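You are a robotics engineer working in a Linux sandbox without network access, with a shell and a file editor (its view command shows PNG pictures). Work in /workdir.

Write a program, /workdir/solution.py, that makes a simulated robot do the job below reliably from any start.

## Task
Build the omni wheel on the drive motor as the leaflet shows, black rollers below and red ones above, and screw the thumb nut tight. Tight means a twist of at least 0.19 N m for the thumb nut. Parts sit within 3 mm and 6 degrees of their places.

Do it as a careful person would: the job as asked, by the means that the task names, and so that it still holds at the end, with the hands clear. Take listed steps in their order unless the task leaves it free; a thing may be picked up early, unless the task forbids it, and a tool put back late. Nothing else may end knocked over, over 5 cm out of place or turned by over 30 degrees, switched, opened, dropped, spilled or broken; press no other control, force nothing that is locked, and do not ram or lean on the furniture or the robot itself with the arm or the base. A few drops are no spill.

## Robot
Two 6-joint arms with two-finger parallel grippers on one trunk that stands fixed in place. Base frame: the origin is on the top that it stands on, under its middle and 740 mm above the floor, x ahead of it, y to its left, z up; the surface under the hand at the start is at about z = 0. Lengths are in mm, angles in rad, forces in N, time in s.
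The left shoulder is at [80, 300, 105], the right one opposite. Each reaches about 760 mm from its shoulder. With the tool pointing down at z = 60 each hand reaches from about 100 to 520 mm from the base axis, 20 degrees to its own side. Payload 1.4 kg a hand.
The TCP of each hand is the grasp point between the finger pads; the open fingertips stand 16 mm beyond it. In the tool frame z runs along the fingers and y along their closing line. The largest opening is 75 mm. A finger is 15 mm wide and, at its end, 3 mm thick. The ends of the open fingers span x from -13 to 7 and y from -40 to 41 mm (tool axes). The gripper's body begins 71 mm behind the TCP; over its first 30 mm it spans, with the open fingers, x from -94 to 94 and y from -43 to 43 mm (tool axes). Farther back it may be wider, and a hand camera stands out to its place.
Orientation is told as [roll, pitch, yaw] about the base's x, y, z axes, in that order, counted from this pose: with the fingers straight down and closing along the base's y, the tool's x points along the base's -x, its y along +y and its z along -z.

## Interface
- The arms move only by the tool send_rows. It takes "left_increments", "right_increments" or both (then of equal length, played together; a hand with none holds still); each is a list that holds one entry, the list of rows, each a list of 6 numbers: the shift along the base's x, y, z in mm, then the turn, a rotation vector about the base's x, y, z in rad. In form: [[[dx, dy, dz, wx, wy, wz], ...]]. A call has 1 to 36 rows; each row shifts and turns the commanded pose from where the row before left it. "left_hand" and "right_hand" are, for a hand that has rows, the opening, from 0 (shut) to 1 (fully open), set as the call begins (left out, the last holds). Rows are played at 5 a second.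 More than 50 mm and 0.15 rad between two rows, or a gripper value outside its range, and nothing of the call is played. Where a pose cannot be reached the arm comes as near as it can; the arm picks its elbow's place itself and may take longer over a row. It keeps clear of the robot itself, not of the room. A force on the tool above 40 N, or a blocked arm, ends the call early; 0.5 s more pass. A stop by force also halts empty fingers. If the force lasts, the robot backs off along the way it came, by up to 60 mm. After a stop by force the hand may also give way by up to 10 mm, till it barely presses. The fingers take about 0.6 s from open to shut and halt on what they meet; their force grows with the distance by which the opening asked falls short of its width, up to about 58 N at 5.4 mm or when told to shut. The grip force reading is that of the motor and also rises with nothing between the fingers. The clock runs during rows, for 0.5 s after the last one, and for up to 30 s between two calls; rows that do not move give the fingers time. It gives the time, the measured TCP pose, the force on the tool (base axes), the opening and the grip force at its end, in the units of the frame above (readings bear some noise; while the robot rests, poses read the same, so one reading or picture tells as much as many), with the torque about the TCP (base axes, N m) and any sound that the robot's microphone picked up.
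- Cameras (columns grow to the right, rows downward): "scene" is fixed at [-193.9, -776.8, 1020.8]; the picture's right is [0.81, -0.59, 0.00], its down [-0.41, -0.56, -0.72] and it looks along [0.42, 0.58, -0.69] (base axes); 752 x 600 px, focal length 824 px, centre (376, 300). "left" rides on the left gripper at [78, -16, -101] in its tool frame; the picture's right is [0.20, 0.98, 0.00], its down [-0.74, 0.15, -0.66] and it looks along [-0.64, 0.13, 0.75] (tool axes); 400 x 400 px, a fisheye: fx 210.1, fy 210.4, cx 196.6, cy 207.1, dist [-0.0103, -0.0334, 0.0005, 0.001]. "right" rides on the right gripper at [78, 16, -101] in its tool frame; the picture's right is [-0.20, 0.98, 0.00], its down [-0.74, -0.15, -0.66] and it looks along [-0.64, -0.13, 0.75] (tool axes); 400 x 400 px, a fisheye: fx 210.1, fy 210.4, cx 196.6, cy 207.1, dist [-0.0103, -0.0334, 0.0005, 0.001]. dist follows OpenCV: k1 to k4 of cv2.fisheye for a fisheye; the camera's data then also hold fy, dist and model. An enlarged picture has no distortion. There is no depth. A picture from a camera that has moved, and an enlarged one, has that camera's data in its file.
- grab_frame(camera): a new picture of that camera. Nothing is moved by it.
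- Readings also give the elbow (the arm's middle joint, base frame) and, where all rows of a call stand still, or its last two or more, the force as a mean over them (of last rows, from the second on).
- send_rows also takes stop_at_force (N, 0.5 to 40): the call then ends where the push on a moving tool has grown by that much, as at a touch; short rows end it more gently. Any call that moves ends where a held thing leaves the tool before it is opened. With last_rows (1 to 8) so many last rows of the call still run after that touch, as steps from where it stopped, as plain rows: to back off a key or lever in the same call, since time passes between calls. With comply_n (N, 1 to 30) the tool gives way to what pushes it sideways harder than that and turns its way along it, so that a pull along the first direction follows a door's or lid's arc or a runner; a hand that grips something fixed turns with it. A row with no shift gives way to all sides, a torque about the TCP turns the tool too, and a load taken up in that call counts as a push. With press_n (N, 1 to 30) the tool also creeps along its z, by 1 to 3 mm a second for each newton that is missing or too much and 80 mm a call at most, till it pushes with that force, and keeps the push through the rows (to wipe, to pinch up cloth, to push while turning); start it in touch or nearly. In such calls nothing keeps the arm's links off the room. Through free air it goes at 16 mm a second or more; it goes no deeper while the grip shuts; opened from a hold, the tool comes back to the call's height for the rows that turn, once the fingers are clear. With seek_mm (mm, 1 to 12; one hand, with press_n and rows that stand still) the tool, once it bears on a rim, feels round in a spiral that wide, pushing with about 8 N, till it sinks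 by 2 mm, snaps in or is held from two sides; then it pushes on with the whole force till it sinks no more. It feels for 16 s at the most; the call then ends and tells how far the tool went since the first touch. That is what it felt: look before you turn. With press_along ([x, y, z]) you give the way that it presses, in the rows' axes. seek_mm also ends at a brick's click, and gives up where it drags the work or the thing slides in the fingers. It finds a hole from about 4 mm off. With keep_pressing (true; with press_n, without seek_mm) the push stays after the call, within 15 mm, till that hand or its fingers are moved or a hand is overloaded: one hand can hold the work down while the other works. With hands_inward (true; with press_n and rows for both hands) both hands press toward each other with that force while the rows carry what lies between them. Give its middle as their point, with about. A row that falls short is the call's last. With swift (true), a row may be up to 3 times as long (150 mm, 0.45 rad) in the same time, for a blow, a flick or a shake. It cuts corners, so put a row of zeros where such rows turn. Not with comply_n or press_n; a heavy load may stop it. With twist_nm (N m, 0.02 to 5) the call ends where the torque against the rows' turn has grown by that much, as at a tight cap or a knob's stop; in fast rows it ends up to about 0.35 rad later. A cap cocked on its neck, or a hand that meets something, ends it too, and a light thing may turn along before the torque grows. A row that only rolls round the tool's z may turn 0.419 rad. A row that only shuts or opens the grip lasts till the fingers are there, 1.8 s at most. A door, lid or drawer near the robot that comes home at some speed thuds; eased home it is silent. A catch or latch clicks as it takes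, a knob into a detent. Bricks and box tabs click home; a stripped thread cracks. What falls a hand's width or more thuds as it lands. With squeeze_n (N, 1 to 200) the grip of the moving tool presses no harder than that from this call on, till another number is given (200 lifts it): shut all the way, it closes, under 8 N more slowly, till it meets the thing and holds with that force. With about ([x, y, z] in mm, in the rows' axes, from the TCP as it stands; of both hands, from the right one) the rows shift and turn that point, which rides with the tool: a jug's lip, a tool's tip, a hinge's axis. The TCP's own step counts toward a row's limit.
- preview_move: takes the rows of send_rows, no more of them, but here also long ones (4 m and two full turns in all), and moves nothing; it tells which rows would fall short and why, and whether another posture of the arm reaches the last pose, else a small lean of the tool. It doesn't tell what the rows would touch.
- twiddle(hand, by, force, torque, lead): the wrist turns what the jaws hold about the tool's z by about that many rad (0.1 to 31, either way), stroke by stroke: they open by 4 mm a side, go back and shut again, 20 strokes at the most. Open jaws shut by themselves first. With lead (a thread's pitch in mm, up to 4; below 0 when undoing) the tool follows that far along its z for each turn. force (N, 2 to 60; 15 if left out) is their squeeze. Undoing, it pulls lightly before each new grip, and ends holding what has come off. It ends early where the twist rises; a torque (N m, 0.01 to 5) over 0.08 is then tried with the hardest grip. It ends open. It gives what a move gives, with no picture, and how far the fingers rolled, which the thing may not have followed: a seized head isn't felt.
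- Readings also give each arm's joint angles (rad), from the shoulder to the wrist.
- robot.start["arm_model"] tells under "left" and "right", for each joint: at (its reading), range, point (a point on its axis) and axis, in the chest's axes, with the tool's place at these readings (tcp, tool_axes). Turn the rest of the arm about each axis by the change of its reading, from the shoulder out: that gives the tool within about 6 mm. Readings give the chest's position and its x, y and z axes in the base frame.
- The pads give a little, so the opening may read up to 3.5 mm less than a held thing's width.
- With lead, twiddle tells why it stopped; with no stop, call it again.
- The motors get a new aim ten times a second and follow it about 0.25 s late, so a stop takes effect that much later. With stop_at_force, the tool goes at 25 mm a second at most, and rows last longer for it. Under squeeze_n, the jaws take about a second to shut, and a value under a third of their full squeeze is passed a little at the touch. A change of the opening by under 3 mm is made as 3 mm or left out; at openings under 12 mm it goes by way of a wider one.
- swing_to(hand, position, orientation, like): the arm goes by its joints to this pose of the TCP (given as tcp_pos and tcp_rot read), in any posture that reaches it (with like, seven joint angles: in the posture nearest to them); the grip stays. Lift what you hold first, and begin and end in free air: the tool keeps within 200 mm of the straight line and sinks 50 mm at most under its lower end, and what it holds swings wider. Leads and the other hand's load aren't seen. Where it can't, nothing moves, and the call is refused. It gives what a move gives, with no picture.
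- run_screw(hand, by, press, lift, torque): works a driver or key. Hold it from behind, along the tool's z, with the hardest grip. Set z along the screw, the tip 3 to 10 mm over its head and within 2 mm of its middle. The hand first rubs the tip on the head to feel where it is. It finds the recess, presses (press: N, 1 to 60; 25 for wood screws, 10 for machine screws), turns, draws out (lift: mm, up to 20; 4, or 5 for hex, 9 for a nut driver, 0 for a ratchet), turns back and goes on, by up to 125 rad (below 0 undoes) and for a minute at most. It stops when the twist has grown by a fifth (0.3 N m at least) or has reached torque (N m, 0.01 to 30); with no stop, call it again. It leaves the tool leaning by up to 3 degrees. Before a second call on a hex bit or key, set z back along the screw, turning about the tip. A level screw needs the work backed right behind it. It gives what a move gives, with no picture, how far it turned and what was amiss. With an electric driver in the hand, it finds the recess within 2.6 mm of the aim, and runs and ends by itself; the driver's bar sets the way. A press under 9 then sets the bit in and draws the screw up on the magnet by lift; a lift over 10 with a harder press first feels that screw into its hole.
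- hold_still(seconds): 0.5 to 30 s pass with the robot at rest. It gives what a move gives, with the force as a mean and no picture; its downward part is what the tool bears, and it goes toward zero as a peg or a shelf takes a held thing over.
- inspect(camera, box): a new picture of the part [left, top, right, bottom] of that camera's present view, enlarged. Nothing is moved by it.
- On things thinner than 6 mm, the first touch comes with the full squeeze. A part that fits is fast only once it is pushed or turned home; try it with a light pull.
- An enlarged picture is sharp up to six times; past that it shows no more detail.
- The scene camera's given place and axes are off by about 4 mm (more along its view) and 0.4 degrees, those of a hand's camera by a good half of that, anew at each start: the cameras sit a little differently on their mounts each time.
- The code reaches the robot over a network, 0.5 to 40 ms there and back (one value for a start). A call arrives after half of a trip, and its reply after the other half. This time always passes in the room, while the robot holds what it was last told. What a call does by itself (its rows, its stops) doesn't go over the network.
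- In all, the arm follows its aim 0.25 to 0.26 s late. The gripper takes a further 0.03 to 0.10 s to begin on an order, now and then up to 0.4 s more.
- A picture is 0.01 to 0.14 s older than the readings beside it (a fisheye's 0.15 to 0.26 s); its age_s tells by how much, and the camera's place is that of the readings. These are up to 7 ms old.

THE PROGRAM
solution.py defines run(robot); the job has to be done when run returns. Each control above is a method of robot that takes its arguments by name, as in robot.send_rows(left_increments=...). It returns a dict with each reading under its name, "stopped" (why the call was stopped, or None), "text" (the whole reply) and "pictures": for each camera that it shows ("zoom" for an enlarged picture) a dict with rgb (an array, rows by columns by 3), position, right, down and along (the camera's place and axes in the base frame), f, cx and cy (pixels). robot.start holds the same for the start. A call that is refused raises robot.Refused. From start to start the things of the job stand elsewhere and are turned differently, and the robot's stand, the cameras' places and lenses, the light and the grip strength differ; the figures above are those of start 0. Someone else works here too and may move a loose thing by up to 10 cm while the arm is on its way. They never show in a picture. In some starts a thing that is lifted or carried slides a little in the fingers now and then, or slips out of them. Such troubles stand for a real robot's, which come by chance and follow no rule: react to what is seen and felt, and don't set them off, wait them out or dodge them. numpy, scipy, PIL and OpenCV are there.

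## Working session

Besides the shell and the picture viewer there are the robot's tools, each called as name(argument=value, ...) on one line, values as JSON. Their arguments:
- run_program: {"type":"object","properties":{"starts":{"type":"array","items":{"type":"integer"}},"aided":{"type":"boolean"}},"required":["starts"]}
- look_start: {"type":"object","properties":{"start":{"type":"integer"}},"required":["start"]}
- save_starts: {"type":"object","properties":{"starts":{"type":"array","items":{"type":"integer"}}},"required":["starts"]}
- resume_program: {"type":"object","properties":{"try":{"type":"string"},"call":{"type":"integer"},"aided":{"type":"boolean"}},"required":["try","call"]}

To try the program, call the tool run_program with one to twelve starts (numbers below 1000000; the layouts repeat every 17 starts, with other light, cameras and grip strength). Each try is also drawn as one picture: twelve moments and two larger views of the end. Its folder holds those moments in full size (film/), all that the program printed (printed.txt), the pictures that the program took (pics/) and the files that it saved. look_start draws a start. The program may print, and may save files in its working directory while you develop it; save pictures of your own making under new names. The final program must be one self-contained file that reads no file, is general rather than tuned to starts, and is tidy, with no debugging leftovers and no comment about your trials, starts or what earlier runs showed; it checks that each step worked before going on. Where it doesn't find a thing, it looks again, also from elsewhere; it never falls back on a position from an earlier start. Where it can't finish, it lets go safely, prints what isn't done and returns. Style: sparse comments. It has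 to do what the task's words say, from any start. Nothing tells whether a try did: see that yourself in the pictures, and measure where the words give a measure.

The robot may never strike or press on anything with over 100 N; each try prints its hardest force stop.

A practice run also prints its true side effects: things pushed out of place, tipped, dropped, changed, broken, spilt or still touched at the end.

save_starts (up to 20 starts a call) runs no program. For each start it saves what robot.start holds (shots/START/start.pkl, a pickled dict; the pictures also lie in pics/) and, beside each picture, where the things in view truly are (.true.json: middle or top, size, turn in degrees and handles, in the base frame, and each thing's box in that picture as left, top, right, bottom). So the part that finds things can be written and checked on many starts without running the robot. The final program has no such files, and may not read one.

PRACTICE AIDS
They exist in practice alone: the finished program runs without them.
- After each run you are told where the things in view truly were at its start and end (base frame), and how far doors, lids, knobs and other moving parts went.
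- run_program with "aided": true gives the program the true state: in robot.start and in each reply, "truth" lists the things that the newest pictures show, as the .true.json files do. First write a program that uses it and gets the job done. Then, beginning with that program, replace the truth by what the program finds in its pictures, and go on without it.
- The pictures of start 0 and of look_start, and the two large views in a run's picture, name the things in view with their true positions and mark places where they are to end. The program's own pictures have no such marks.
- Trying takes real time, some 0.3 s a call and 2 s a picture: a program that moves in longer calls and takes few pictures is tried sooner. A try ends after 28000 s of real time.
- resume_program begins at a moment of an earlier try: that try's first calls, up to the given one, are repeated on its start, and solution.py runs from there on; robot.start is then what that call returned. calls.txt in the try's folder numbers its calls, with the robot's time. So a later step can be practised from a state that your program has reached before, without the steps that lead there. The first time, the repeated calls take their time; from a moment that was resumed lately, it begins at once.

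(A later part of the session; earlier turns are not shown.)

```bash
cd /workdir; cat solution.py | tail -c +29001 | head -c 29500
```

```text
e([0, -25, 134])
    T = upright(places[0, :3], places[0, 3]) @ middle
    known = spread([30, 30, 4], [0.5, 0.5, 8]) if view.fixed else spread(40, 8)
    found = fit([view], [(SHEET, np.eye(4))], T, (T, known), (), (12, 8, 5, 3))
    T = upright(grounded(view, found.T[:3, 3], middle[2, 3]), yaw_of(found.T)) @ inv(middle)
    return Fit(T, min(found.score, 1.6 * scores.max()), found.count)


# ---------------------------------------------------------------- kinematics

def turns(axis, angles):
    return Rotation.from_rotvec(np.outer(angles, np.eye(3)[axis])).as_matrix()


class Chain:
    """One arm: base yaw, three pitch joints, wrist yaw and roll. Works on arrays of postures and poses."""

    def __init__(self, model, chest):
        self.used = [i for i, axis in enumerate(model["axis"]) if np.any(axis)]
        self.low, self.high = np.array(model["range"])[self.used].T
        self.zero = np.array([0, 0, 0, 0, np.pi / 2, 0])
        points, axes, T = [], [], chest
        for k, straight in zip(self.used, self.zero):
            p, a = np.array(model["point"][k]), unit(model["axis"][k])
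            points.append(apply(T, p))
            axes.append(T[:3, :3] @ a)
            R = rot(a * (straight - model["at"][k]))
            T = T @ pose(p - R @ p, R)
        self.sign = np.sign(np.array(axes)[range(6), [2, 1, 1, 1, 0, 2]])
        self.foot = points[0] * [1, 1, 0]
        wrist = np.array([points[5][0], points[5][1], points[4][2]])
        self.links = np.diff([self.foot, points[1], points[2], points[3], wrist, apply(T, model["tcp"])], axis=0)

    def frames(self, q):
        """The tool's poses and the places of shoulder, elbow, wrist joint, wrist centre and TCP."""
        a = (np.atleast_2d(q) - self.zero) * self.sign
        stages = [turns(2, a[:, 0])]
        for k in (1, 2, 3):
            stages.append(stages[-1] @ turns(1, a[:, k]))
        stages.append(stages[-1] @ turns(0, a[:, 4]) @ turns(2, a[:, 5]))
        points = self.foot + np.cumsum([R @ link for R, link in zip(stages, self.links)], 0).swapaxes(0, 1)
        T = np.tile(np.eye(4), (len(a), 1, 1))
        T[:, :3, :3], T[:, :3, 3] = stages[-1], points[:, -1]
        return (T, points) if np.ndim(q) == 2 else (T[0], points[0])

    def forward(self, q):
        return self.frames(q)[0]

    def solve(self, poses):
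        """Joint angles, without regard to the limits; a pose out of reach gets a stretched elbow."""
        T = np.reshape(poses, (-1, 4, 4))
        w = T[:, :3, 3] - T[:, :3, :3] @ self.links[4] - self.foot
        heading = np.arctan2(w[:, 1], w[:, 0])
        M = turns(2, -heading) @ T[:, :3, :3]
        pitch = wrap(np.arctan2(M[:, 0, 2], M[:, 2, 2]) - 2) + 2
        shoulder, upper, fore, last = (complex(z, x) for x, _, z in self.links[:4])
        d = w[:, 2] + 1j * norm(w[:, :2]) - shoulder - last * np.exp(1j * pitch)
        bend = np.arccos(np.clip((abs(d) ** 2 - abs(upper) ** 2 - abs(fore) ** 2) / (2 * abs(upper * fore)), -1, 1))
        elbow = bend - np.angle(fore / upper)
        lift = np.angle(d / (upper + fore * np.exp(1j * elbow)))
        a = np.c_[heading, lift, elbow, pitch - lift - elbow, -np.arcsin(np.clip(M[:, 1, 2], -1, 1)),
                  np.arctan2(M[:, 1, 0], M[:, 1, 1])]
        q = a * self.sign + self.zero
        return q if np.ndim(poses) == 3 else q[0]

    def slack(self, q):
        """The least room to a joint limit, or to an elbow that is all but stretched."""
        return np.minimum(np.minimum(q - self.low, self.high - q).min(-1), (q[..., 2] - 0.5) / 2)


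# ---------------------------------------------------------------- the robot

class Setback(Exception):
    """A step did not go as meant; the work is looked over and the step begun anew."""


class Moved(Setback):
    """A thing was found in a new place, which has been noted."""


class Camera:
    def __init__(self, robot, name):
        self.robot, self.name = robot, name
        self.lens = View(robot.start["pictures"][name])
        self.fix = np.eye(4)

    def view(self, data):
        view = View(data, self.lens.tint, self.name == "scene")
        view.T = view.T @ self.fix
        return view

    def whole(self):
        return self.view(self.robot.grab_frame(camera=self.name)["pictures"][self.name])

    def zoom(self, P, margin=6.0):
        """An enlarged picture that holds the points, with a margin in mm."""
        lens = self.lens
        d = apply(inv(lens.T), P)
        flat = np.clip(d[:, :2] / np.maximum(d[:, 2:], 1), -1.1, 1.1)
        middle = (flat.min(0) + flat.max(0)) / 2
        half = max(np.ptp(flat, axis=0).max() / 2 + margin / max(d[:, 2].mean(), 60), 0.08 * lens.size[1] / lens.f[0])
        (u0, v0), (u1, v1) = lens.project(apply(lens.T, [[*middle - [half, 0], 1], [*middle + [half, 0], 1]]))
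        tall = 8 if lens.k is not None else half * lens.f[0]
        corners = np.clip([u0, (v0 + v1) / 2 - tall, u1, (v0 + v1) / 2 + tall], 0, np.tile(lens.size, 2))
        if (corners[2:] - corners[:2]).min() < 12:
            return self.whole()
        reply = self.robot.inspect(camera=self.name, box=[int(c) for c in corners.round()])
        return self.view(reply["pictures"]["zoom"])


LAG = np.array([7, 19, 18, 18, 15, 18]) * 1e-3
SAG = np.array([0, 1, 4, 1, 0, 0]) * 1e-3
LAG_GAIN = np.array([0.3, 0.2, 0.2, 0.2, 0.25, 0.3])
SAG_GAIN = np.array([0.0, 0.4, 0.4, 0.4, 0.25, 0.15])
MIRROR = np.diag([1.0, -1.0, 1.0, 1.0])
BULK = np.r_[FITTINGS.skin(35), PALM.points]
FLANK = np.r_[box(-6, 6, 3, 3, 16, 16)[::4], np.linspace([-88, 21, -48], [11, 21, -48], 5),
              np.linspace([-94, 22, -58], [12, 22, -58], 5)]


def hand_parts(T, gap):
    side = pose([0, gap / 2, 0])
    return [(FINGER, T @ side), (FINGER, T @ MIRROR @ side), (PALM, T)]


@functools.lru_cache(None)
def hand_points(gap, fine=True):
    P = FINGER.skin(8)
    if fine:
        P = np.r_[P, FINGER.skin(2)[FINGER.skin(2)[:, 2] > -5], FINGER.skin(3)[FINGER.skin(3)[:, 0] > -40]]
    P = P + [0, gap / 2, 0]
    return np.r_[P, P * [1, -1, 1], PALM.skin(10 if fine else 20), FITTINGS.skin(15)]


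class Arm:
    """Drives one arm by its joints, allowing for each one's sag under gravity and lag from friction."""

    def __init__(self, robot, side):
        self.robot, self.side, self.camera = robot, side, Camera(robot, side)
        chest = pose(robot.start["chest position"], np.array(robot.start["chest axes"], float).T)
        self.chain = Chain(robot.start["arm_model"][side], chest)
        self.aim = self.reading(robot.start)
        self.mount = inv(self.aim) @ self.camera.lens.T
        self.load, self.lag, self.sag = None, LAG, SAG
        self.failed_at, self.leeway = [], 0
        self.read(robot.start)

    def reading(self, reply):
        R = Rotation.from_euler("xyz", reply[self.side + "_tcp_rot"]).as_matrix() @ DOWN
        return pose(reply[self.side + "_tcp_pos"], R)

    def read(self, reply):
        self.T = self.reading(reply)
        self.q = self.chain.solve(self.T)
        self.gap, self.twist = reply[self.side + "_finger_gap"], reply[self.side + "_ft_torque"][2]
        self.reply = reply
        self.camera.lens.T = self.T @ self.mount

    def held(self):
        return self.T @ self.load.T

    def parts(self):
        return hand_parts(self.T, self.gap)

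    def with_load(self):
        return self.parts() + ([(self.load.shape, self.held())] if self.load else [])

    def column(self):
        return LINK, pose(self.chain.foot - 110 * UP)

    def body(self):
        joints = self.chain.frames(self.q)[1]
        links = [(LINK, pose(a, turn_between(UP, b - a))) for a, b in zip(joints[:2], joints[1:3])]
        return [self.column(), *links, (FITTINGS, self.T), *self.with_load()]

    def own_room(self, q, gap):
        """Room to spare from the hand to both columns and the upper arm, and from the arm to the mast."""
        T, joints = self.chain.frames(q)
        flank = FLANK + [0, gap / 2, 0]
        hand = np.einsum("nij,pj->npi", T[:, :3, :3], np.r_[BULK, flank, flank * [1, -1, 1]]) + T[:, None, :3, 3]
        links = np.concatenate([np.linspace(joints[:, k], joints[:, k + 1], 8, axis=1) for k in range(3)], 1)
        own, other, room = self.chain.foot[None], self.chain.foot[None] * [1, -1, 1], []
        for P, a, b, least in ((hand, own, own + 105 * UP, 76), (hand, other, other + 105 * UP, 76),
                               (hand, joints[:, 0], joints[:, 1], 58), (links, MAST[:1], MAST[1:], 85)):
            d, axis = P - a[:, None], (b - a)[:, None]
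            along = np.clip((d * axis).sum(2) / (axis * axis).sum(2), 0, 1)
            room.append(norm(d - along[..., None] * axis).min(1) - least)
        return np.min(room, 0) + self.leeway

    def slack(self, poses, gap):
        """How freely the arm takes these poses; under 0.03 it does not."""
        q = self.chain.solve(poses)
        return np.minimum(self.chain.slack(q), 0.03 + self.own_room(q, gap) / 160)

    def calibrate(self):
        """Finds where the camera truly sits, from where it sees the open fingertips."""
        fingers = hand_parts(np.eye(4), self.gap)[:2]
        tips = np.concatenate([apply(self.T @ L, FINGER.points[FINGER.points[:, 2] > -10]) for _, L in fingers])
        found = fit([self.camera.zoom(tips, 9)], fingers, self.T, (self.T, spread(4, 0.1)), (), (24, 12, 6, 4))
        if found.score > 0.5:
            mount = inv(found.T) @ self.T @ self.mount
            self.camera.fix = self.camera.fix @ inv(self.mount) @ mount
            self.mount = mount
            self.read(self.reply)
        return found.score > 0.5

    def play(self, postures, gap=None, **options):
        """Sends one row for each posture, keeping count of the robot's aim; tells whether all were in reach."""
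        chain, reached = self.chain, True
        poses = list(chain.forward(np.clip(np.array(postures) - self.sag, chain.low + 0.004, chain.high - 0.004)))
        if gap is not None:
            options[self.side + "_hand"] = float(np.clip(gap / 75, 0, 1))
        while poses:
            rows = []
            while poses and len(rows) < 36:
                d = offset(poses[0], self.aim)
                n = int(max(norm(d[:3]) / 48, norm(d[3:]) / 0.145)) + 1
                rows.append([*(d[:3] / n).round(1).tolist(), *(d[3:] / n).round(4).tolist()])
                self.aim = nudged(self.aim, np.array(rows[-1]))
                poses = poses[n == 1:]
            self.read(self.robot.send_rows(**{self.side + "_increments": [rows]}, **options))
            if self.reply["stopped"]:
                self.aim = self.T
                raise Setback(self.reply["stopped"])
            if "short by" in self.reply["text"]:
                reached = False
                self.reset_aim()
        return reached

    def reset_aim(self):
        """Makes the present pose the robot's aim, which shifts unseen when a row falls short."""
        here = self.T
        place, turn, joints = (list(self.reply[f"{self.side}_{key}"]) for key in ("tcp_pos", "tcp_rot", "joint angles"))
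        with contextlib.suppress(self.robot.Refused):
            self.read(self.robot.swing_to(hand=self.side, position=place, orientation=turn, like=joints))
            self.aim = self.T if self.reply["stopped"] else here

    def follow(self, path, step=30.0, gap=None, extra=0.0, wait=0, **options):
        """Goes through the postures, then takes the push off the joints so that they stay where they are."""
        postures = [self.q] * wait
        for a, b in zip([self.q, *path], path):
            d = offset(*self.chain.forward(np.array([b, a])))
            n = int(max(norm(d[:3]), 250 * norm(d[3:]), 250 * np.abs(b - a).max()) / step) + 1
            way = np.clip((b - a) / 0.002, -1, 1)
            postures += list(np.linspace(a, b, n + 1)[1:] + (self.lag + extra) * way)
        reached = self.play(postures + [postures[-1]] * 2 + [b] * 2, gap, **options)
        if reached and not extra and gap != 0 and np.abs(self.q - b).max() < 0.035:
            miss = np.clip(self.q - b, -0.02, 0.02) * np.abs(way)
            self.sag = np.clip(self.sag + SAG_GAIN * miss, -0.03, 0.03)
            self.lag = np.clip(self.lag - LAG_GAIN * miss * way, 0.4 * LAG, 2 * LAG)

    def eased(self, T):
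        """The posture for a pose, with the tool leaning outward as far as the wrist needs it."""
        side = np.cross(unit((T[:3, 3] - self.chain.foot) * [1, 1, 0]), UP)
        q = self.chain.solve(np.array([nudged(T, np.r_[0, 0, 0, side * a]) for a in np.arange(0, 1.2, 0.02)]))
        return q[np.argmax(np.minimum(self.chain.slack(q), 0.04))]

    def aloft(self, heading, height):
        """The drawn-in posture at a heading, which counts toward the middle of the table."""
        turn = -np.sign(self.chain.foot[1]) * heading * DEG
        return self.eased(upright(self.chain.foot, turn) @ pose([190, 0, height], DOWN))

    def line(self, T):
        """Postures along the straight way to a pose."""
        d = offset(T, self.T)
        n = int(max(norm(d[:3]), 100 * norm(d[3:])) / 25) + 1
        return [self.eased(nudged(self.T, d * (k + 1) / n)) for k in range(n)]

    def glide(self, T, step=15.0, gap=None):
        self.follow(self.line(T), step, gap)

    def grip(self, gap, rows=5, **options):
        self.play([self.q] * rows, gap, **options)

    def raised(self, q, dz):
        """The posture with the TCP so much higher, by the shoulder alone."""
        shoulder, *_, tcp = self.chain.frames(q)[1]
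        d = tcp - shoulder
        return q - np.eye(6)[1] * (np.arcsin(np.clip((d[2] + dz) / norm(d), -1, 1)) - np.arcsin(d[2] / norm(d)))

    def wrist_steps(self, point, moves):
        """Turns of the three wrist joints that shift a point of the tool along x and y and turn it about z."""
        local = pose(apply(inv(self.T), point))
        here, *moved = self.chain.forward(self.q + 1e-3 * np.eye(7, 6, -1)[[0, 4, 5, 6]]) @ local
        J = np.array([offset(T, here)[[0, 1, 5]] for T in moved]) / 1e-3
        return np.asarray(moves) @ np.linalg.inv(J) @ np.eye(6)[3:]

    def trim(self, point, shift, turn=0.0):
        """A fine move of a point of the tool: sideways by the wrist, up or down by the shoulder."""
        q = self.q + self.wrist_steps(point, [shift[0], shift[1], turn])
        rise = shift[2] + point[2] - apply(self.chain.forward(q) @ inv(self.T), point)[2]
        self.follow([self.raised(q, rise) if abs(rise) > 1.2 else q])

    def sink(self, depth, push=0.0):
        self.follow([self.raised(self.q, -depth)], 7, extra=push)

    def rock(self, depth, twist, aside):
        """Bears down lightly while the wrist sways, twists and moves aside, so that the held part feels its way in."""
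        t = np.arange(31) * np.pi / 5
        rise = np.minimum(t / np.pi, 1)[:, None]
        sway = np.c_[1.5 * np.cos(t), 1.5 * np.sin(t), twist * np.sin(0.7 * t)]
        steps = self.wrist_steps(self.held()[:3, 3], rise * (aside + sway * rise[::-1]))
        path = self.raised(self.q, -depth) + np.eye(6)[1] * (self.lag[1] + 0.015) + steps
        self.play([*(path + self.lag * np.clip(np.gradient(steps, axis=0) / 0.001, -1, 1)), path[-1], path[-1]])


# ---------------------------------------------------------------- planning

PLATES = {"white": (80.0, 12.0, 0.0), "blue": (92.0, 28.0, np.pi / 4), "yellow": (120.0, 7.0, np.pi / 4)}
ROLLERS = {"black": "white", "red": "blue"}
PIN_DEPTH, THREAD_TOP, NUT_SEAT, PITCH = 3.5, 136.0, 127.0, 1.5


def seats(plate):
    """The rollers' places in a plate, in its own frame."""
    _, thick, gaps = PLATES[plate]
    return [upright([0, 0, 0], gaps + q) @ upright([SEAT_RADIUS, 0, thick - PIN_DEPTH], np.pi / 2) for q in QUARTERS]


def alike(name, T, like):
    """The pose that looks the same as T and lies nearest to another."""
    if name in ROLLERS or name == "nut":
        k, over = (0, turned(2, np.pi)) if name in ROLLERS else (2, OVER)
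        T = T @ over if T[:3, k] @ like[:3, k] < 0 else T
        return pose(T[:3, 3], turn_between(like[:3, k], T[:3, k]) @ like[:3, :3])
    period = np.pi if name == "rack" else np.pi / 2
    return T @ turned(2, np.round(yaw_of(inv(T) @ like) / period) * period)


def pinch(pitch, depth):
    """The pitched tool with its lowest corner so deep under the origin, and the fingers centred at that level."""
    R = rot([0, -pitch, 0]) @ DOWN
    P = FINGER.skin(1)[FINGER.skin(1)[:, 2] > -8] @ R.T
    level = P[:, 2].min() + depth
    x = P[P[:, 2] < level, 0]
    return pose([-(x.min() + x.max()) / 2, 0, -level], R)


@functools.lru_cache(None)
def grips(name):
    """The ways to hold a part, as (cost, tool in the part's frame), and the turns that leave the part the same.

    "ends" stands for a roller taken by its end faces, above the pins, where there is no room at its sides.
    "edge" stands for a nut that lies the wrong way up, taken so that it can be tipped toward the right one.
    """
    if name in PLATES:
        _, thick, gaps = PLATES[name]
        ways = [(((a - 17) / 14) ** 2, upright([0, 0, thick], gaps) @ pinch(a * DEG, 6 if 5 < a < 30 else 4.8))
                for a in range(-15, 56, 5)]
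        return ways, [(0.0, turned(2, q)) for q in QUARTERS]
    if name in ("nut", "edge"):
        ways = [(((a - 10) / 20) ** 2, pose(16 * UP) @ pinch(a * DEG, 9)) for a in range(-15, 56, 5)]
        if name == "edge":
            ways = [(8.0 * (a > 90), pose(10 * UP, rot([0, a * DEG, 0]) @ DOWN) @ pose([1, 0, -11]))
                    for a in (-90, -80, -70, 70, 80, 90, 100)]
            ways += [(cost, OVER @ pose(16 * UP) @ pinch(a * DEG, 7.5))
                     for cost, a in ((20, 50), (23, 45), (40, 35), (40, 15))]
        return ways, [(0.0, turned(2, a * DEG)) for a in range(0, 360, 15)]
    ways = [(((a - 8) / 22) ** 2 + (x / 5) ** 2, pose([x, 0, 0], rot([0, -a * DEG, 0]) @ DOWN) @ pose([2, 0, -10]))
            for a in range(-25, 51, 5) for x in (0, -5, 5)]
    if name == "ends":
        ways = [(3.0, upright([0, 0, 10.6], np.pi / 2) @ pinch(a * DEG, 6)) for a in (10, 20)]
    return ways, [((a / 22) ** 2, turned(2, flip) @ turned(0, a * DEG))
                  for a in range(-35, 36, 5) for flip in (0, np.pi)]


class Thing:
    def __init__(self, name, T, racked=False):
        self.name, self.shape, self.T, self.racked = name, SHAPES[name], T, racked

    @property
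    def place(self):
        return self.T[:3, 3]

    @property
    def part(self):
        return self.shape, self.T


class Room:
    """How much room the hand has, from 0 to 4, among the parts it watches and the others, which are less sure."""

    def __init__(self, watched, others):
        near = [apply(T, s.skin(2)) for s, T in watched]
        far = [apply(T, s.skin(8)) - drop * UP for s, T in others for drop in (0, 30, 60)]
        self.near, self.far = (cKDTree(np.concatenate(P + [[[0, 0, -999]]]), balanced_tree=False) for P in (near, far))

    def around(self, T, gap):
        fine, rough = hand_points(gap), hand_points(gap, False)
        near = self.near.query(apply(T, fine), distance_upper_bound=16)[0] - 6 * (fine[:, 2] < -80)
        near = near / np.clip(0.08 * norm(fine), 4, 10)
        far = self.far.query(apply(T, rough), distance_upper_bound=40)[0] / np.minimum(12 + 0.22 * norm(rough), 40)
        return min(4 * near.min(), 4 * far.min(), apply(T, fine)[:, 2].min() + 4, 4.0)


def best_hold(arm, X, tool, turns_, room, gap, rises=(0,), bound=np.inf):
    """The cheapest of the alike tool poses at a part's pose X: (cost, the turn chosen)."""
    poses = np.array([X @ S @ tool for _, S in turns_])
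    slack = np.min([arm.slack(pose(z * UP) @ poses, gap) for z in rises], 0)
    costs = np.array([c for c, _ in turns_]) + (np.maximum(0.22 - slack, 0) / 0.11) ** 2
    for T in arm.failed_at:
        unlike = norm((poses - T)[:, :3, :3].reshape(-1, 9)) / 0.6
        costs += 3 * np.exp(-unlike ** 2) * (norm(poses[:, :3, 3] - T[:3, 3]) < 80)
    best = bound, None
    for i in np.argsort(costs):
        if costs[i] >= best[0]:
            break
        if slack[i] > 0.03:
            free = room.around(poses[i], gap)
            cost = costs[i] + ((4 - free) / 1.1) ** 2
            if free > 0.8 and cost < best[0]:
                best = cost, turns_[i][1]
    return best


def best_sweep(arm, M, tool, room, gap):
    """The longest clockwise stroke at the nut: (cost, the turn at which it begins, its angle)."""
    yaws = np.arange(0, 720, 5) * DEG
    poses = np.array([M @ upright(NUT_SEAT * UP, a) @ tool for a in yaws[:72]])
    ok = np.min([arm.slack(pose(z * UP) @ poses, gap) for z in (0, 16)], 0) > 0.09
    ok[ok] = [room.around(T, gap) > 1.5 for T in poses[ok]]
    run = list(itertools.accumulate(np.tile(ok, 2), lambda n, good: (n + 1) * good, initial=0))[1:]
    angle = min(5 * (max(run) - 1), 130)
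    if angle < 45:
        return np.inf, None, 0.0
    return 3 * (130 / angle - 1), turned(2, yaws[np.argmax(run)] - (5 * (max(run) - 1) - angle) / 2 * DEG), angle * DEG


def route(arm, goal, parts, gap):
    """Postures that lead to the goal, over or around the parts."""
    chain = arm.chain
    tree = cKDTree(np.concatenate([apply(T, s.skin(8)) + droop * UP for s, T in parts for droop in (0, 15)]))
    body = hand_points(gap, False)[::2]
    if arm.load:
        body = np.r_[body, apply(arm.load.T, arm.load.shape.skin(10))]

    def room(q):
        T, joints = chain.frames(q)
        hand = np.einsum("nij,pj->npi", T[:, :3, :3], body) + T[:, None, :3, 3]
        links = np.concatenate([np.linspace(joints[:, k], joints[:, k + 1], 7, axis=1) for k in range(3)], 1)[:, 3:]
        return np.min([tree.query(hand, distance_upper_bound=35)[0].min(1), hand[..., 2].min(1) + 10,
                       tree.query(links, distance_upper_bound=80)[0].min(1) - 45,
                       np.minimum(arm.own_room(q, gap) + 15, 35)], 0)

    def over(q, z, radius):
        T = chain.forward(q)
        out = (T[:3, 3] - chain.foot) * [1, 1, 0]
        return arm.eased(shifted(T, max(z - T[2, 3], 0) * UP - unit(out) * max(norm(out) - radius, 0)))

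    @functools.lru_cache(None)
    def leg(a, b):
        q = np.linspace(a, b, int(np.abs(np.subtract(a, b)).max() / 0.04) + 2)
        tcp, free = chain.forward(q)[:, :3, 3], room(q)
        steps = norm(np.diff(tcp, axis=0)) + 40 * norm(np.diff(q, axis=0))
        return steps @ (1 + ((35 - free[1:]) / 7) ** 2 + 500 * (free[1:] < least))

    here, there = room(np.array([arm.q, goal]))
    least = min(8, 0.8 * here, max(0.8 * there, 3))
    stops = [[tuple(over(q, z, r)) for z, r in itertools.product((0, 110, 200, 280, 360), (900, 260, 160))
              if z > 150 or r > 500] for q in (arm.q, goal)]
    ways = [(tuple(arm.q), a, b, tuple(goal)) for k, a in enumerate(stops[0]) for b in (stops[1][0], stops[1][k])]
    ways += [(tuple(arm.q), tuple(arm.q), b, tuple(goal)) for b in stops[1]]
    way = min(ways, key=lambda w: sum(leg(a, b) for a, b in zip(w, w[1:])))
    if sum(leg(a, b) for a, b in zip(way, way[1:])) > 15000:
        raise Setback("no free way for the " + arm.side + " arm")
    return [np.array(b) for a, b in zip(way, way[1:]) if np.abs(np.subtract(a, b)).max() > 0.002] or [goal]


# ---------------------------------------------------------------- finding the things

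STEPS = {"white": 1, "black": 4, "blue": 1, "red": 4, "yellow": 1, "nut": 1}
LOOKOUTS = [(side, heading) for headings in ((35, -5), (80, 120, -40)) for side in (0, 1) for heading in headings]
SURE = 0.58
DOUBTFUL = {"motor": 0.45, "rack": 0.45, "white": 0.35, "blue": 0.3, "yellow": 0.3}

Find = collections.namedtuple("Find", "merit T racked seen view", defaults=[None] * 2)


def outline(name, T):
    return apply(T, SHAPES[name].skin(15))


def hidden(view, p, parts):
    return any(shape.blocks(apply(inv(T), view.eye), apply(inv(T), [p]))[0] for shape, T in parts)


def racked_rollers(view, stand, wanted):
    """The rollers on a rack by kind: those in its seats, and as many as are wanted of those that lie askew."""
    found = []
    for x, y in RACK_SEATS:
        X = stand @ pose([x, y, 22])
        merit, name = max((fit([view], [(SHAPES[n], np.eye(4))], X, (X, spread(2, 3)), (), (6, 3)).merit, n)
                          for n in ROLLERS)
        if merit > 0.45:
            found.append((merit, name, X))
    for name in ROLLERS:
        sure = [(SHAPES[n], T) for merit, n, T in found if merit > 0.62]
        missing = wanted[name] > sum(shape is SHAPES[name] for shape, _ in sure)
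        for rough in hunt(view, name, stand[:3, 3], 150, 8, 8) if missing else []:
            if all(norm(rough[:2, 3] - T[:2, 3]) > 15 for _, T in sure):
                best = lock_on(view, name, pointings(rough), sure)
                if best.merit > 0.72 and abs(best.T[2, 3] - 22) < 14:
                    found.append((best.merit - 0.12, name, alike(name, best.T, rough)))
    found = [(m, name, T) for m, name, T in found if all(k <= m or norm((T - P)[:3, 3]) > 20 for k, _, P in found)]
    return {name: [Find(SURE + merit, T, True) for merit, n, T in found if n == name] for name in ROLLERS}


class Bench:
    """What lies where on the table, and what is on the motor's shaft (in the motor's frame)."""

    def __init__(self, robot):
        self.scene = Camera(robot, "scene")
        self.arms = [Arm(robot, side) for side in ("left", "right")]
        self.things = [Thing("mast", np.eye(4))]
        self.wheel = [Thing("motor", np.eye(4))]
        self.motor, self.motor_lost, self.loose = None, True, None

    def named(self, name):
        return [t for t in self.things if t.name == name]

    def fitted(self, name):
        return [t for t in self.wheel if t.name == name]

    def due(self):
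        return next((name for name, count in STEPS.items() if len(self.fitted(name)) < count), None)

    def lying(self, name):
        """How many of a kind should still lie on the table."""
        elsewhere = [*self.wheel, *(arm.load for arm in self.arms), self.loose and self.loose.part]
        return STEPS[name] - sum(thing.name == name for thing in elsewhere if thing)

    def wheel_parts(self, M, without=None):
        return [(t.shape, M @ t.T) for t in self.wheel if t is not without]

    def outfits(self):
        """What may be on the shaft: the fitted parts, with a loose one at its seat, where it was left, or gone."""
        fitted, loose = [t.part for t in self.wheel[1:]], self.loose
        return [fitted + [(loose.part.shape, T)] for T in ((loose.part.T, loose.left_at) if loose else ())] + [fitted]

    def parts(self):
        return [t.part for t in self.things] + (self.wheel_parts(self.motor) if self.motor is not None else [])

    def group(self, thing):
        """The rack with its rollers if the thing is one of them, or else the thing alone."""
        return self.named("rack") + [t for t in self.things if t.racked] if thing.racked else [thing]

    def room(self, watched):
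        """The room at some of the things, or at the wheel."""
        wheel, columns = self.wheel_parts(self.motor), [arm.column() for arm in self.arms]
        others = [t.part for t in self.things if t not in watched] + columns
        return Room(wheel, others) if watched is self.wheel else Room([t.part for t in watched], others + wheel)

    def travel(self, q, gap=None):
        arm, other = sorted(self.arms, key=lambda a: a is not self.arm)
        if np.abs(q - arm.q).max() > 0.03 or gap is not None:
            arm.reset_aim()
            path = route(arm, q, self.parts() + other.body(), gap or round(arm.gap))
            arm.follow(path, 22 if arm.load else 32, gap)

    def park(self):
        self.travel(self.arm.aloft(-25, 320))

    def use(self, arm):
        if arm is not self.arm:
            self.park()
            self.arm = arm

    def begin(self):
        """Draws both hands up and in, and finds the leaflet, the one tall thing that is in their way."""
        for arm in self.arms:
            if not arm.calibrate():
                arm.calibrate()
            arm.glide(shifted(arm.T, 80 * UP), 30, 75)
            arm.follow([arm.aloft(35, 260)])
        found = [find_leaflet(camera.whole()) for camera in (self.scene, *(arm.camera for arm in self.arms))]
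        for heading in (0, 60):
            for arm in self.arms if max(f.merit for f in found) < 0.65 else []:
                arm.follow([arm.aloft(35, 320), arm.aloft(heading, 320)])
                found += [find_leaflet(arm.camera.whole()), find_leaflet(self.scene.whole())]
        best = max(found, key=lambda f: f.merit + 0.1 * (f is found[0]))
        if best.merit < 0.5:
            raise Setback("the leaflet is not to be seen")
        self.things.append(Thing("leaflet", best.T))

    def search(self, camera, view, name, count, taken=()):
        """The best finds of a kind in a view, each checked in an enlarged picture."""
        outfits = self.outfits() if name == "motor" else [[]]
        leaflet = [t.part for t in self.named("leaflet")]
        screens = leaflet + [t.part for t in self.named("mast")]
        screens += self.wheel_parts(self.motor) if self.motor is not None and name != "motor" else []
        screens += [p for arm in self.arms for p in (arm.with_load() if arm.camera is camera else arm.body())]
        roughs = [T for T in hunt(view, name, count=count + 12)
                  if all(norm(T[:2, 3] - p[:2]) > r for p, r in taken) and not hidden(view, T[:3, 3], leaflet)]
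        roughs.sort(key=lambda T: hidden(view, T[:3, 3] + 1
```

```bash
cd /workdir; cat solution.py | tail -c +58501 | head -c 17000
```

```text
0 * UP, screens) and name != "motor")
        finds = []
        for rough in roughs[:count + 2]:
            zoom = camera.zoom(np.r_[outline(name, rough), apply(rough, ring(65, 110, 8 * bool(outfits[0])))], 22)
            starts = [shifted(S, k * (S[:3, 3] - view.eye)) for k in ((0,) if view.fixed else (0, -0.07, 0.07))
                      for L in lookalikes(name, rough, outfits[0]) for S in scattered(L, name in ("motor", "rack"), 14)]
            found = max((lock_on(zoom, name, starts, screens, riders) for riders in outfits), key=lambda f: f.merit)
            T = alike(name, found.T, rough) if name in ROLLERS else found.T
            place = [*T[:2, 3], (T if name in PLATES else rough)[2, 3]]
            place = place if view.fixed else grounded(view, T[:3, 3], rough[2, 3])
            T = pose(place, T[:3, :3]) if name in PLATES else upright(place, yaw_of(T))
            merit = found.score * min(found.count / (100 if name in (*ROLLERS, "nut") else 280), 1)
            rivals = [f.merit for f in finds if norm(T[:2, 3] - f.T[:2, 3]) <= 25]
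            if merit > max([DOUBTFUL.get(name, SURE), *rivals]):
                finds = [f for f in finds if norm(T[:2, 3] - f.T[:2, 3]) > 25] + [Find(merit, T, False, found.T, zoom)]
            if sum(f.merit > SURE for f in finds) == count:
                break
        return sorted(finds, key=lambda f: -f.merit)[:count]

    def look_over(self, camera, doubts):
        """Notes the things that a camera shows better than they have been seen so far."""
        def note(name, finds, doubt):
            if doubt < doubts[name]:
                doubts[name] = doubt
                self.things = [t for t in self.things if t.name != name] + [Thing(name, f.T, f.racked) for f in finds]

        view, rollers, taken = camera.whole(), {name: [] for name in ROLLERS}, []
        for found in self.search(camera, view, "rack", 1) if view.fixed or max(doubts[n] for n in ROLLERS) > 0 else []:
            stand = found.T if doubts["rack"] else alike("rack", self.named("rack")[0].T, found.T)
            found.view.T = stand @ inv(found.seen) @ found.view.T
            rollers = racked_rollers(found.view, stand, {n: self.lying(n) * (doubts[n] > 0) for n in ROLLERS})
            taken = [(apply(found.seen @ inv(stand), f.T[:3, 3]), 30) for finds in rollers.values() for f in finds]
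            note("rack", [found], 0 if taken else max(1 - found.merit, 0.01))
        if doubts["motor"] > 0:
            for found in self.search(camera, view, "motor", 1, [(t.place, 110) for t in self.named("rack")]):
                if SURE - found.merit < doubts["motor"]:
                    doubts["motor"], self.motor = SURE - found.merit, found.T
        for name in STEPS:
            finds = rollers.get(name, [])
            if doubts[name] > 0 and len(finds) < self.lying(name):
                finds += self.search(camera, view, name, self.lying(name) - len(finds), taken * (name in ROLLERS))
            if finds:
                note(name, finds, self.lying(name) - len(finds) + SURE - min(f.merit for f in finds))

    def survey(self, doubted):
        """Finds the parts anew, and the motor if it is lost, by the scene camera and then from the lookouts.

        The doubted kinds are sought from the lookouts even if the scene camera shows them well.
        """
        for self.arm in sorted(self.arms, key=lambda a: a is not self.arm):
            self.park()
        self.things = self.named("mast") + self.named("leaflet")
        doubts = {name: 9.0 * bool(self.lying(name)) for name in STEPS} | {"motor": 9.0 * self.motor_lost, "rack": 0.3}
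        self.look_over(self.scene, doubts)
        doubts |= {name: max(doubts[name], 0.01) for name in doubted if doubts.get(name)}
        for k, (side, heading) in enumerate(LOOKOUTS):
            wanted = ["motor", *STEPS] if k < 4 else [self.due() or "nut"]
            if doubts["motor"] < 1 and max(doubts[name] for name in wanted) <= 0:
                break
            self.use(self.arms[side])
            try:
                self.travel(self.arm.aloft(heading, 260), None if self.arm.load else 75)
            except Setback:
                continue
            self.look_over(self.arm.camera, doubts)
        if self.motor is None:
            raise Setback("the motor is not to be seen")
        self.motor_lost = False


# ---------------------------------------------------------------- handling the parts

ANCHOR = pose([0, 0, 110])
OPENING = (dict.fromkeys(PLATES, (54, 44)) | dict.fromkeys(ROLLERS, (41, 36))
           | {"nut": (54, 47), "edge": (50, 47), "ends": (49, 49)})
WIDTH = dict.fromkeys(PLATES, 34) | dict.fromkeys(ROLLERS, 26) | {"nut": 35, "edge": 35, "ends": 39}
SQUEEZE = {"black": 22, "red": 22, "nut": 22}
TIGHT = 0.42  # N m at the wrist, of which up to 0.19 is the arm's own friction
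ON_SHAFT = spread([0.3, 0.3, 3], 0.5)

Plan = collections.namedtuple("Plan", "cost arm thing seat way tool turn", defaults=[None] * 6)
Loose = collections.namedtuple("Loose", "arm part left_at tool")  # let go on the wheel, but not yet seen to sit


class Work(Bench):
    """Takes parts and fits them, watching through the hand's camera.

    self.seen is the motor's pose as that camera sees it, so it shares the errors of the hand's readings.
    self.meant is the pose in the hand at which the held part was meant to be gripped.
    """

    def __init__(self, robot):
        super().__init__(robot)
        self.seen, self.meant = np.eye(4), np.eye(4)
        self.failures = 0
        self.tight = False
        self.rng = np.random.default_rng(0)

    def top_plate(self):
        return [t for t in self.wheel if t.name in PLATES or t.name == "motor"][-1]

    def free_seats(self, name):
        if name not in ROLLERS:
            return [pose(UP * (PLATES[name][0] if name in PLATES else NUT_SEAT))]
        plate = self.top_plate()
        places = [plate.T @ L for L in seats(plate.name)]
        return [L for L in places if all(norm(t.place - L[:3, 3]) > 20 for t in self.fitted(name))]

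    def hold_at_seat(self, arm, name, seat, tool, room, bound=np.inf):
        if name == "nut":
            return best_sweep(arm, self.motor, tool, room, OPENING[name][1])[:2]
        rise = 10 if name in ROLLERS else 132 - seat[2, 3]
        return best_hold(arm, self.motor @ seat, tool, grips(name)[1], room, OPENING[name][1], (0, rise), bound)

    def options(self, name):
        """Arms and holds, the cheapest first; after a failure their order is shaken up."""
        shake = functools.partial(self.rng.uniform, 0, self.failures)
        arms = [((arm is not self.arm) + shake() / 2, arm) for arm in self.arms]
        return sorted(((c + more + shake(), arm, tool) for c, tool in grips(name)[0] for more, arm in arms),
                      key=lambda option: option[0])

    def choose(self, name, seat, way):
        """The best arm, part and hold for bringing a part to a seat, or with no seat just for taking it."""
        sources = [(t, self.room(self.group(t))) for t in self.named(name)]
        room, best = self.room(self.wheel), Plan(np.inf)
        cramped = 7 if name in ROLLERS and seat is not None else np.inf
        for cost, arm, tool in self.options(way):
            if seat is not None and cost < best.cost:
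                more, turn = self.hold_at_seat(arm, name, seat, tool, room, best.cost - cost)
                cost += np.inf if turn is None else more
            for thing, around in sources if cost < best.cost else []:
                more, turn = best_hold(arm, thing.T, tool, grips(way)[1], around, OPENING[way][0], (0, 20),
                                       min(best.cost - cost, cramped))
                if turn is not None:
                    best = Plan(cost + more, arm, thing, seat, way, tool, turn)
        return best

    def next_plan(self, name, places):
        """The hardest seat comes first, while there is a choice of parts; failing that, any hold on a part."""
        plans = [plan for plan in (self.choose(name, seat, name) for seat in places) if plan.arm]
        if plans:
            return max(plans, key=lambda p: p.cost)
        ways = [name] + ["ends"] * (name in ROLLERS) + ["edge"] * (name == "nut")
        return min((self.choose(name, None, way) for way in ways), key=lambda p: p.cost)

    def see(self, name, T, known, views=None):
        """A close look at one part; where its model suits the picture poorly, other poses are tried too."""
        arm, views = self.arm, views or [self.arm.camera.zoom(outline(name, T), 8)]
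        parts = [((CLOSE_UPS if arm.load else SHAPES)[name], np.eye(4))]
        blockers = arm.parts() + (self.wheel_parts(self.seen) if norm((T - self.seen)[:2, 3]) < 65 else [])
        found = fit(views, parts, T, (T, known), blockers)
        if found.score < 0.7:
            starts = slipped(T, arm.T) + slipped(arm.T @ self.meant, arm.T) if arm.load else scattered(T, 2, 5)
            rough = lock_on(views[0], name, starts, blockers).T
            other = fit(views, parts, rough, (rough, known), blockers)
            found = other if other.merit > found.merit + 0.03 else found
        if found.score < 0.55 and name in ROLLERS and not arm.load:
            other = lock_on(arm.camera.zoom(outline(name, T), 22), name, pointings(T), blockers)
            found = other if other.merit > found.merit + 0.1 else found
        if found.merit < (0.33 if name == "white" else 0.4):
            raise Setback("the " + name + " is out of sight")
        return alike(name, found.T, T)

    def way_up(self, X):
        """Tells the two sides of the nut at pose X apart: its boss adds edges, and light and shade on the face."""
        view, blockers = self.arm.camera.zoom(outline("nut", X), 10), self.arm.parts()
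        X = X if apply(inv(X), view.eye)[2] > 10 else X @ OVER
        flat, boss = (fit([view], [(WHOLE_NUT, np.eye(4))], T, (T, spread(2, 3)), blockers) for T in (X, X @ OVER))
        face = view.sample(view.project(apply(X, [ring(r, 16) for r in np.linspace(7.5, 15, 8)])))
        relief = min(np.log(face.mean(2) + 8).std(0).mean(), 0.09)
        lead = flat.score - boss.score + (flat.count - boss.count) / 800 + 3 * (0.07 - relief)
        return flat.T if lead > 0 else boss.T

    def spot(self, name, T, outfits):
        view, blockers = self.arm.camera.whole(), self.arm.with_load()
        found = max((find_near(view, name, T, blockers, riders) for riders in outfits), key=lambda f: f.merit)
        if found.merit < (0.6 if name in (*ROLLERS, "nut") else 0.5):
            raise Setback("the " + name + " is not where it was")
        return found.T

    def check_place(self, name, now, before):
        """Calls for a new plan if a thing is far from where the present one has it."""
        if norm(now[:2, 3] - before[:2, 3]) > 25 + 10 * self.failures or abs(yaw_of(now @ inv(before))) > 15 * DEG:
            raise Moved("the " + name + " lies elsewhere")

    def grasp(self, name, X, tool, hover, width):
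        """Brings the open hand over a part and then down to its hold, looking after each move, and shuts it."""
        arm = self.arm
        for tries in range(8):
            error = offset(shifted(X @ tool, (0 if tries else hover) * UP), arm.T)
            if tries and max(norm(error[:2]) / 1.5, abs(error[2]) / 2, norm(error[3:]) / (3 * DEG)) < max(tries / 4, 1):
                break
            if norm(error[:3]) > 7 or norm(error[3:]) > 3 * DEG:
                arm.glide(nudged(arm.T, error))
            else:
                arm.trim(arm.T[:3, 3], error[:3])
            X = self.see(name, X, spread(4, 2))
        if norm(offset(X @ tool, arm.T)[:3]) > 5:
            raise Setback("the hand does not get to the " + name)
        arm.grip(0, 7, squeeze_n=SQUEEZE.get(name, 200))
        if abs(arm.gap - width) > 5:
            raise Setback("the " + name + " is not gripped")
        arm.load, self.meant = Thing(name, inv(arm.T) @ X), inv(tool)

    def take(self, plan):
        arm, thing, name = self.arm, plan.thing, plan.thing.name
        self.travel(arm.eased(shifted(thing.T @ plan.turn @ plan.tool, 55 * UP)), OPENING[plan.way][0])
        (base, *riders), before = self.group(thing), thing.T
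        Y = self.spot(base.name, base.T, [[(t.shape, inv(base.T) @ t.T) for t in riders]])
        change = alike(base.name, Y, base.T) @ inv(base.T)
        X = change @ before
        for t in (base, *riders):
            t.T = upright(X[:3, 3] * [1, 1, 0], yaw_of(change)) @ pose(before[:3, 3] * [-1, -1, 0]) @ t.T
        self.check_place(name, X, before)
        lies = self.see(name, X, spread(8, 5))
        lies = self.way_up(lies) if name == "nut" else lies
        if norm(offset(lies, thing.T)[3:]) > 20 * DEG:
            thing.T = pose(thing.place + (lies - X)[:3, 3], lies[:3, :3])
            thing.T = settled(thing.T) if name == "nut" else thing.T
            raise Moved("the " + name + " has tipped")
        if arm.own_room(arm.chain.solve(np.array([X @ plan.turn @ plan.tool])), arm.gap)[0] < -1:
            raise Moved("the " + name + " lies too near the arm for this hold")
        self.grasp(name, lies @ plan.turn, plan.tool, 20, WIDTH[plan.way])
        self.things.remove(thing)
        arm.glide(shifted(arm.T, 40 * UP))
        arm.load.T = inv(arm.T) @ self.see(name, arm.held(), spread(4, 5))

    def set_down(self):
        """Lays the held part on a bare spot near the table's middle, as nearly the right way up as its hold allows."""
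        arm, name, view = self.arm, self.arm.load.name, self.scene.whole()
        size, opening = norm(arm.load.shape.points[:, :2]).max() + 20, round(arm.gap) + 11
        parts = cKDTree(np.concatenate([apply(T, shape.skin(8)) for shape, T in self.parts()]))
        spots = np.array(list(itertools.product(range(120, 481, 30), range(-300, 301, 30), [0])))
        bare = view.shows(spots[:, None] + np.r_[ring(size, 0, 12), ring(size / 2, 0, 6)], "green").mean(1)
        costs = norm(spots - [250, 0, 0]) + 1000 * (1 - bare) + self.rng.uniform(0, 60, len(spots))
        turns_, room = [(0.0, turned(2, a * DEG)) for a in range(0, 360, 15)], self.room([])
        leans = (0, 50, -50, 90, -90, 180) if name == "nut" else (0,)
        for lean, spot in itertools.product(leans, spots[np.argsort(costs)]):
            tool = resting(name, lean) @ inv(arm.load.T)
            if tool[2, 2] < -0.3 and parts.query(spot)[0] > size:
                turn = best_hold(arm, pose(spot), tool, turns_, room, opening, (0, 20), 8)[1]
                if turn is not None:
                    break
        else:
            raise Setback("there is no room to lay the " + name + " down")
        T = pose(spot) @ turn @ tool
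        self.travel(arm.eased(shifted(T, 45 * UP)))
        arm.glide(shifted(T, -5 * UP), 6)
        arm.grip(opening, 4)
        self.things.append(Thing(name, settled(T @ arm.load.T) if lean else T @ arm.load.T))
        arm.load = None
        arm.glide(shifted(arm.T, 55 * UP), 10)

    def find_wheel(self):
        self.motor_lost, before = True, self.motor
        self.seen = self.spot("motor", before, self.outfits())
        self.motor_lost, self.motor = False, upright((self.seen @ ANCHOR)[:3, 3] * [1, 1, 0], yaw_of(self.seen))
        self.check_place("motor", self.motor, before)

    def refit_wheel(self, views, known, without=None):
        A, parts = self.seen @ ANCHOR, self.wheel_parts(inv(ANCHOR), without)
        blockers = self.arm.with_load() + ([(without.shape, self.seen @ without.T)] if without else [])
        found = fit(views, parts, A, (A, known), blockers)
        for _ in range(2 * (found.score < 0.6)):
            starts = [shifted(found.T, d) for d in 5 * np.r_[np.eye(3), -np.eye(3)]]
            found = max([found] + [fit(views, parts, S, (S, known), blockers) for S in starts], key=lambda f: f.score)
        self.seen = found.T @ inv(ANCHOR)
        if found.score < 0.4:
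            self.find_wheel()

    def sight(self, known=spread(3, 1.2)):
        """Sees the held part and the wheel together."""
        arm, load, X, top = self.arm, self.arm.load, self.arm.held(), self.top_plate()
        wide = apply(self.seen, ring(45, 60, 8) if top.name == "motor" else ring(60, top.place[2] + 6, 12))
        views = [arm.camera.zoom(outline(load.name, X), 8), arm.camera.zoom(np.r_[wide, [X[:3, 3]]], 6)]
        now = self.see(load.name, X, spread(2, 3), views)
        load.T = inv(arm.T) @ now
        if norm(offset(now, X)[3:]) > 12 * DEG:
            raise Moved("the " + load.name + " has turned in the fingers")
        self.refit_wheel(views, known)
        if top.name != "motor":
            P = self.seen @ top.T
            P = fit(views, [(top.shape, np.eye(4))], P, (P, spread(1, [0.5, 0.5, 2])),
                    arm.with_load() + self.wheel_parts(self.seen, top), (6, 3)).T
            self.turn_plate(top, yaw_of(inv(self.seen) @ P))
            self.seen = P @ inv(top.T)

    def turn_plate(self, plate, yaw):
        """Note
```

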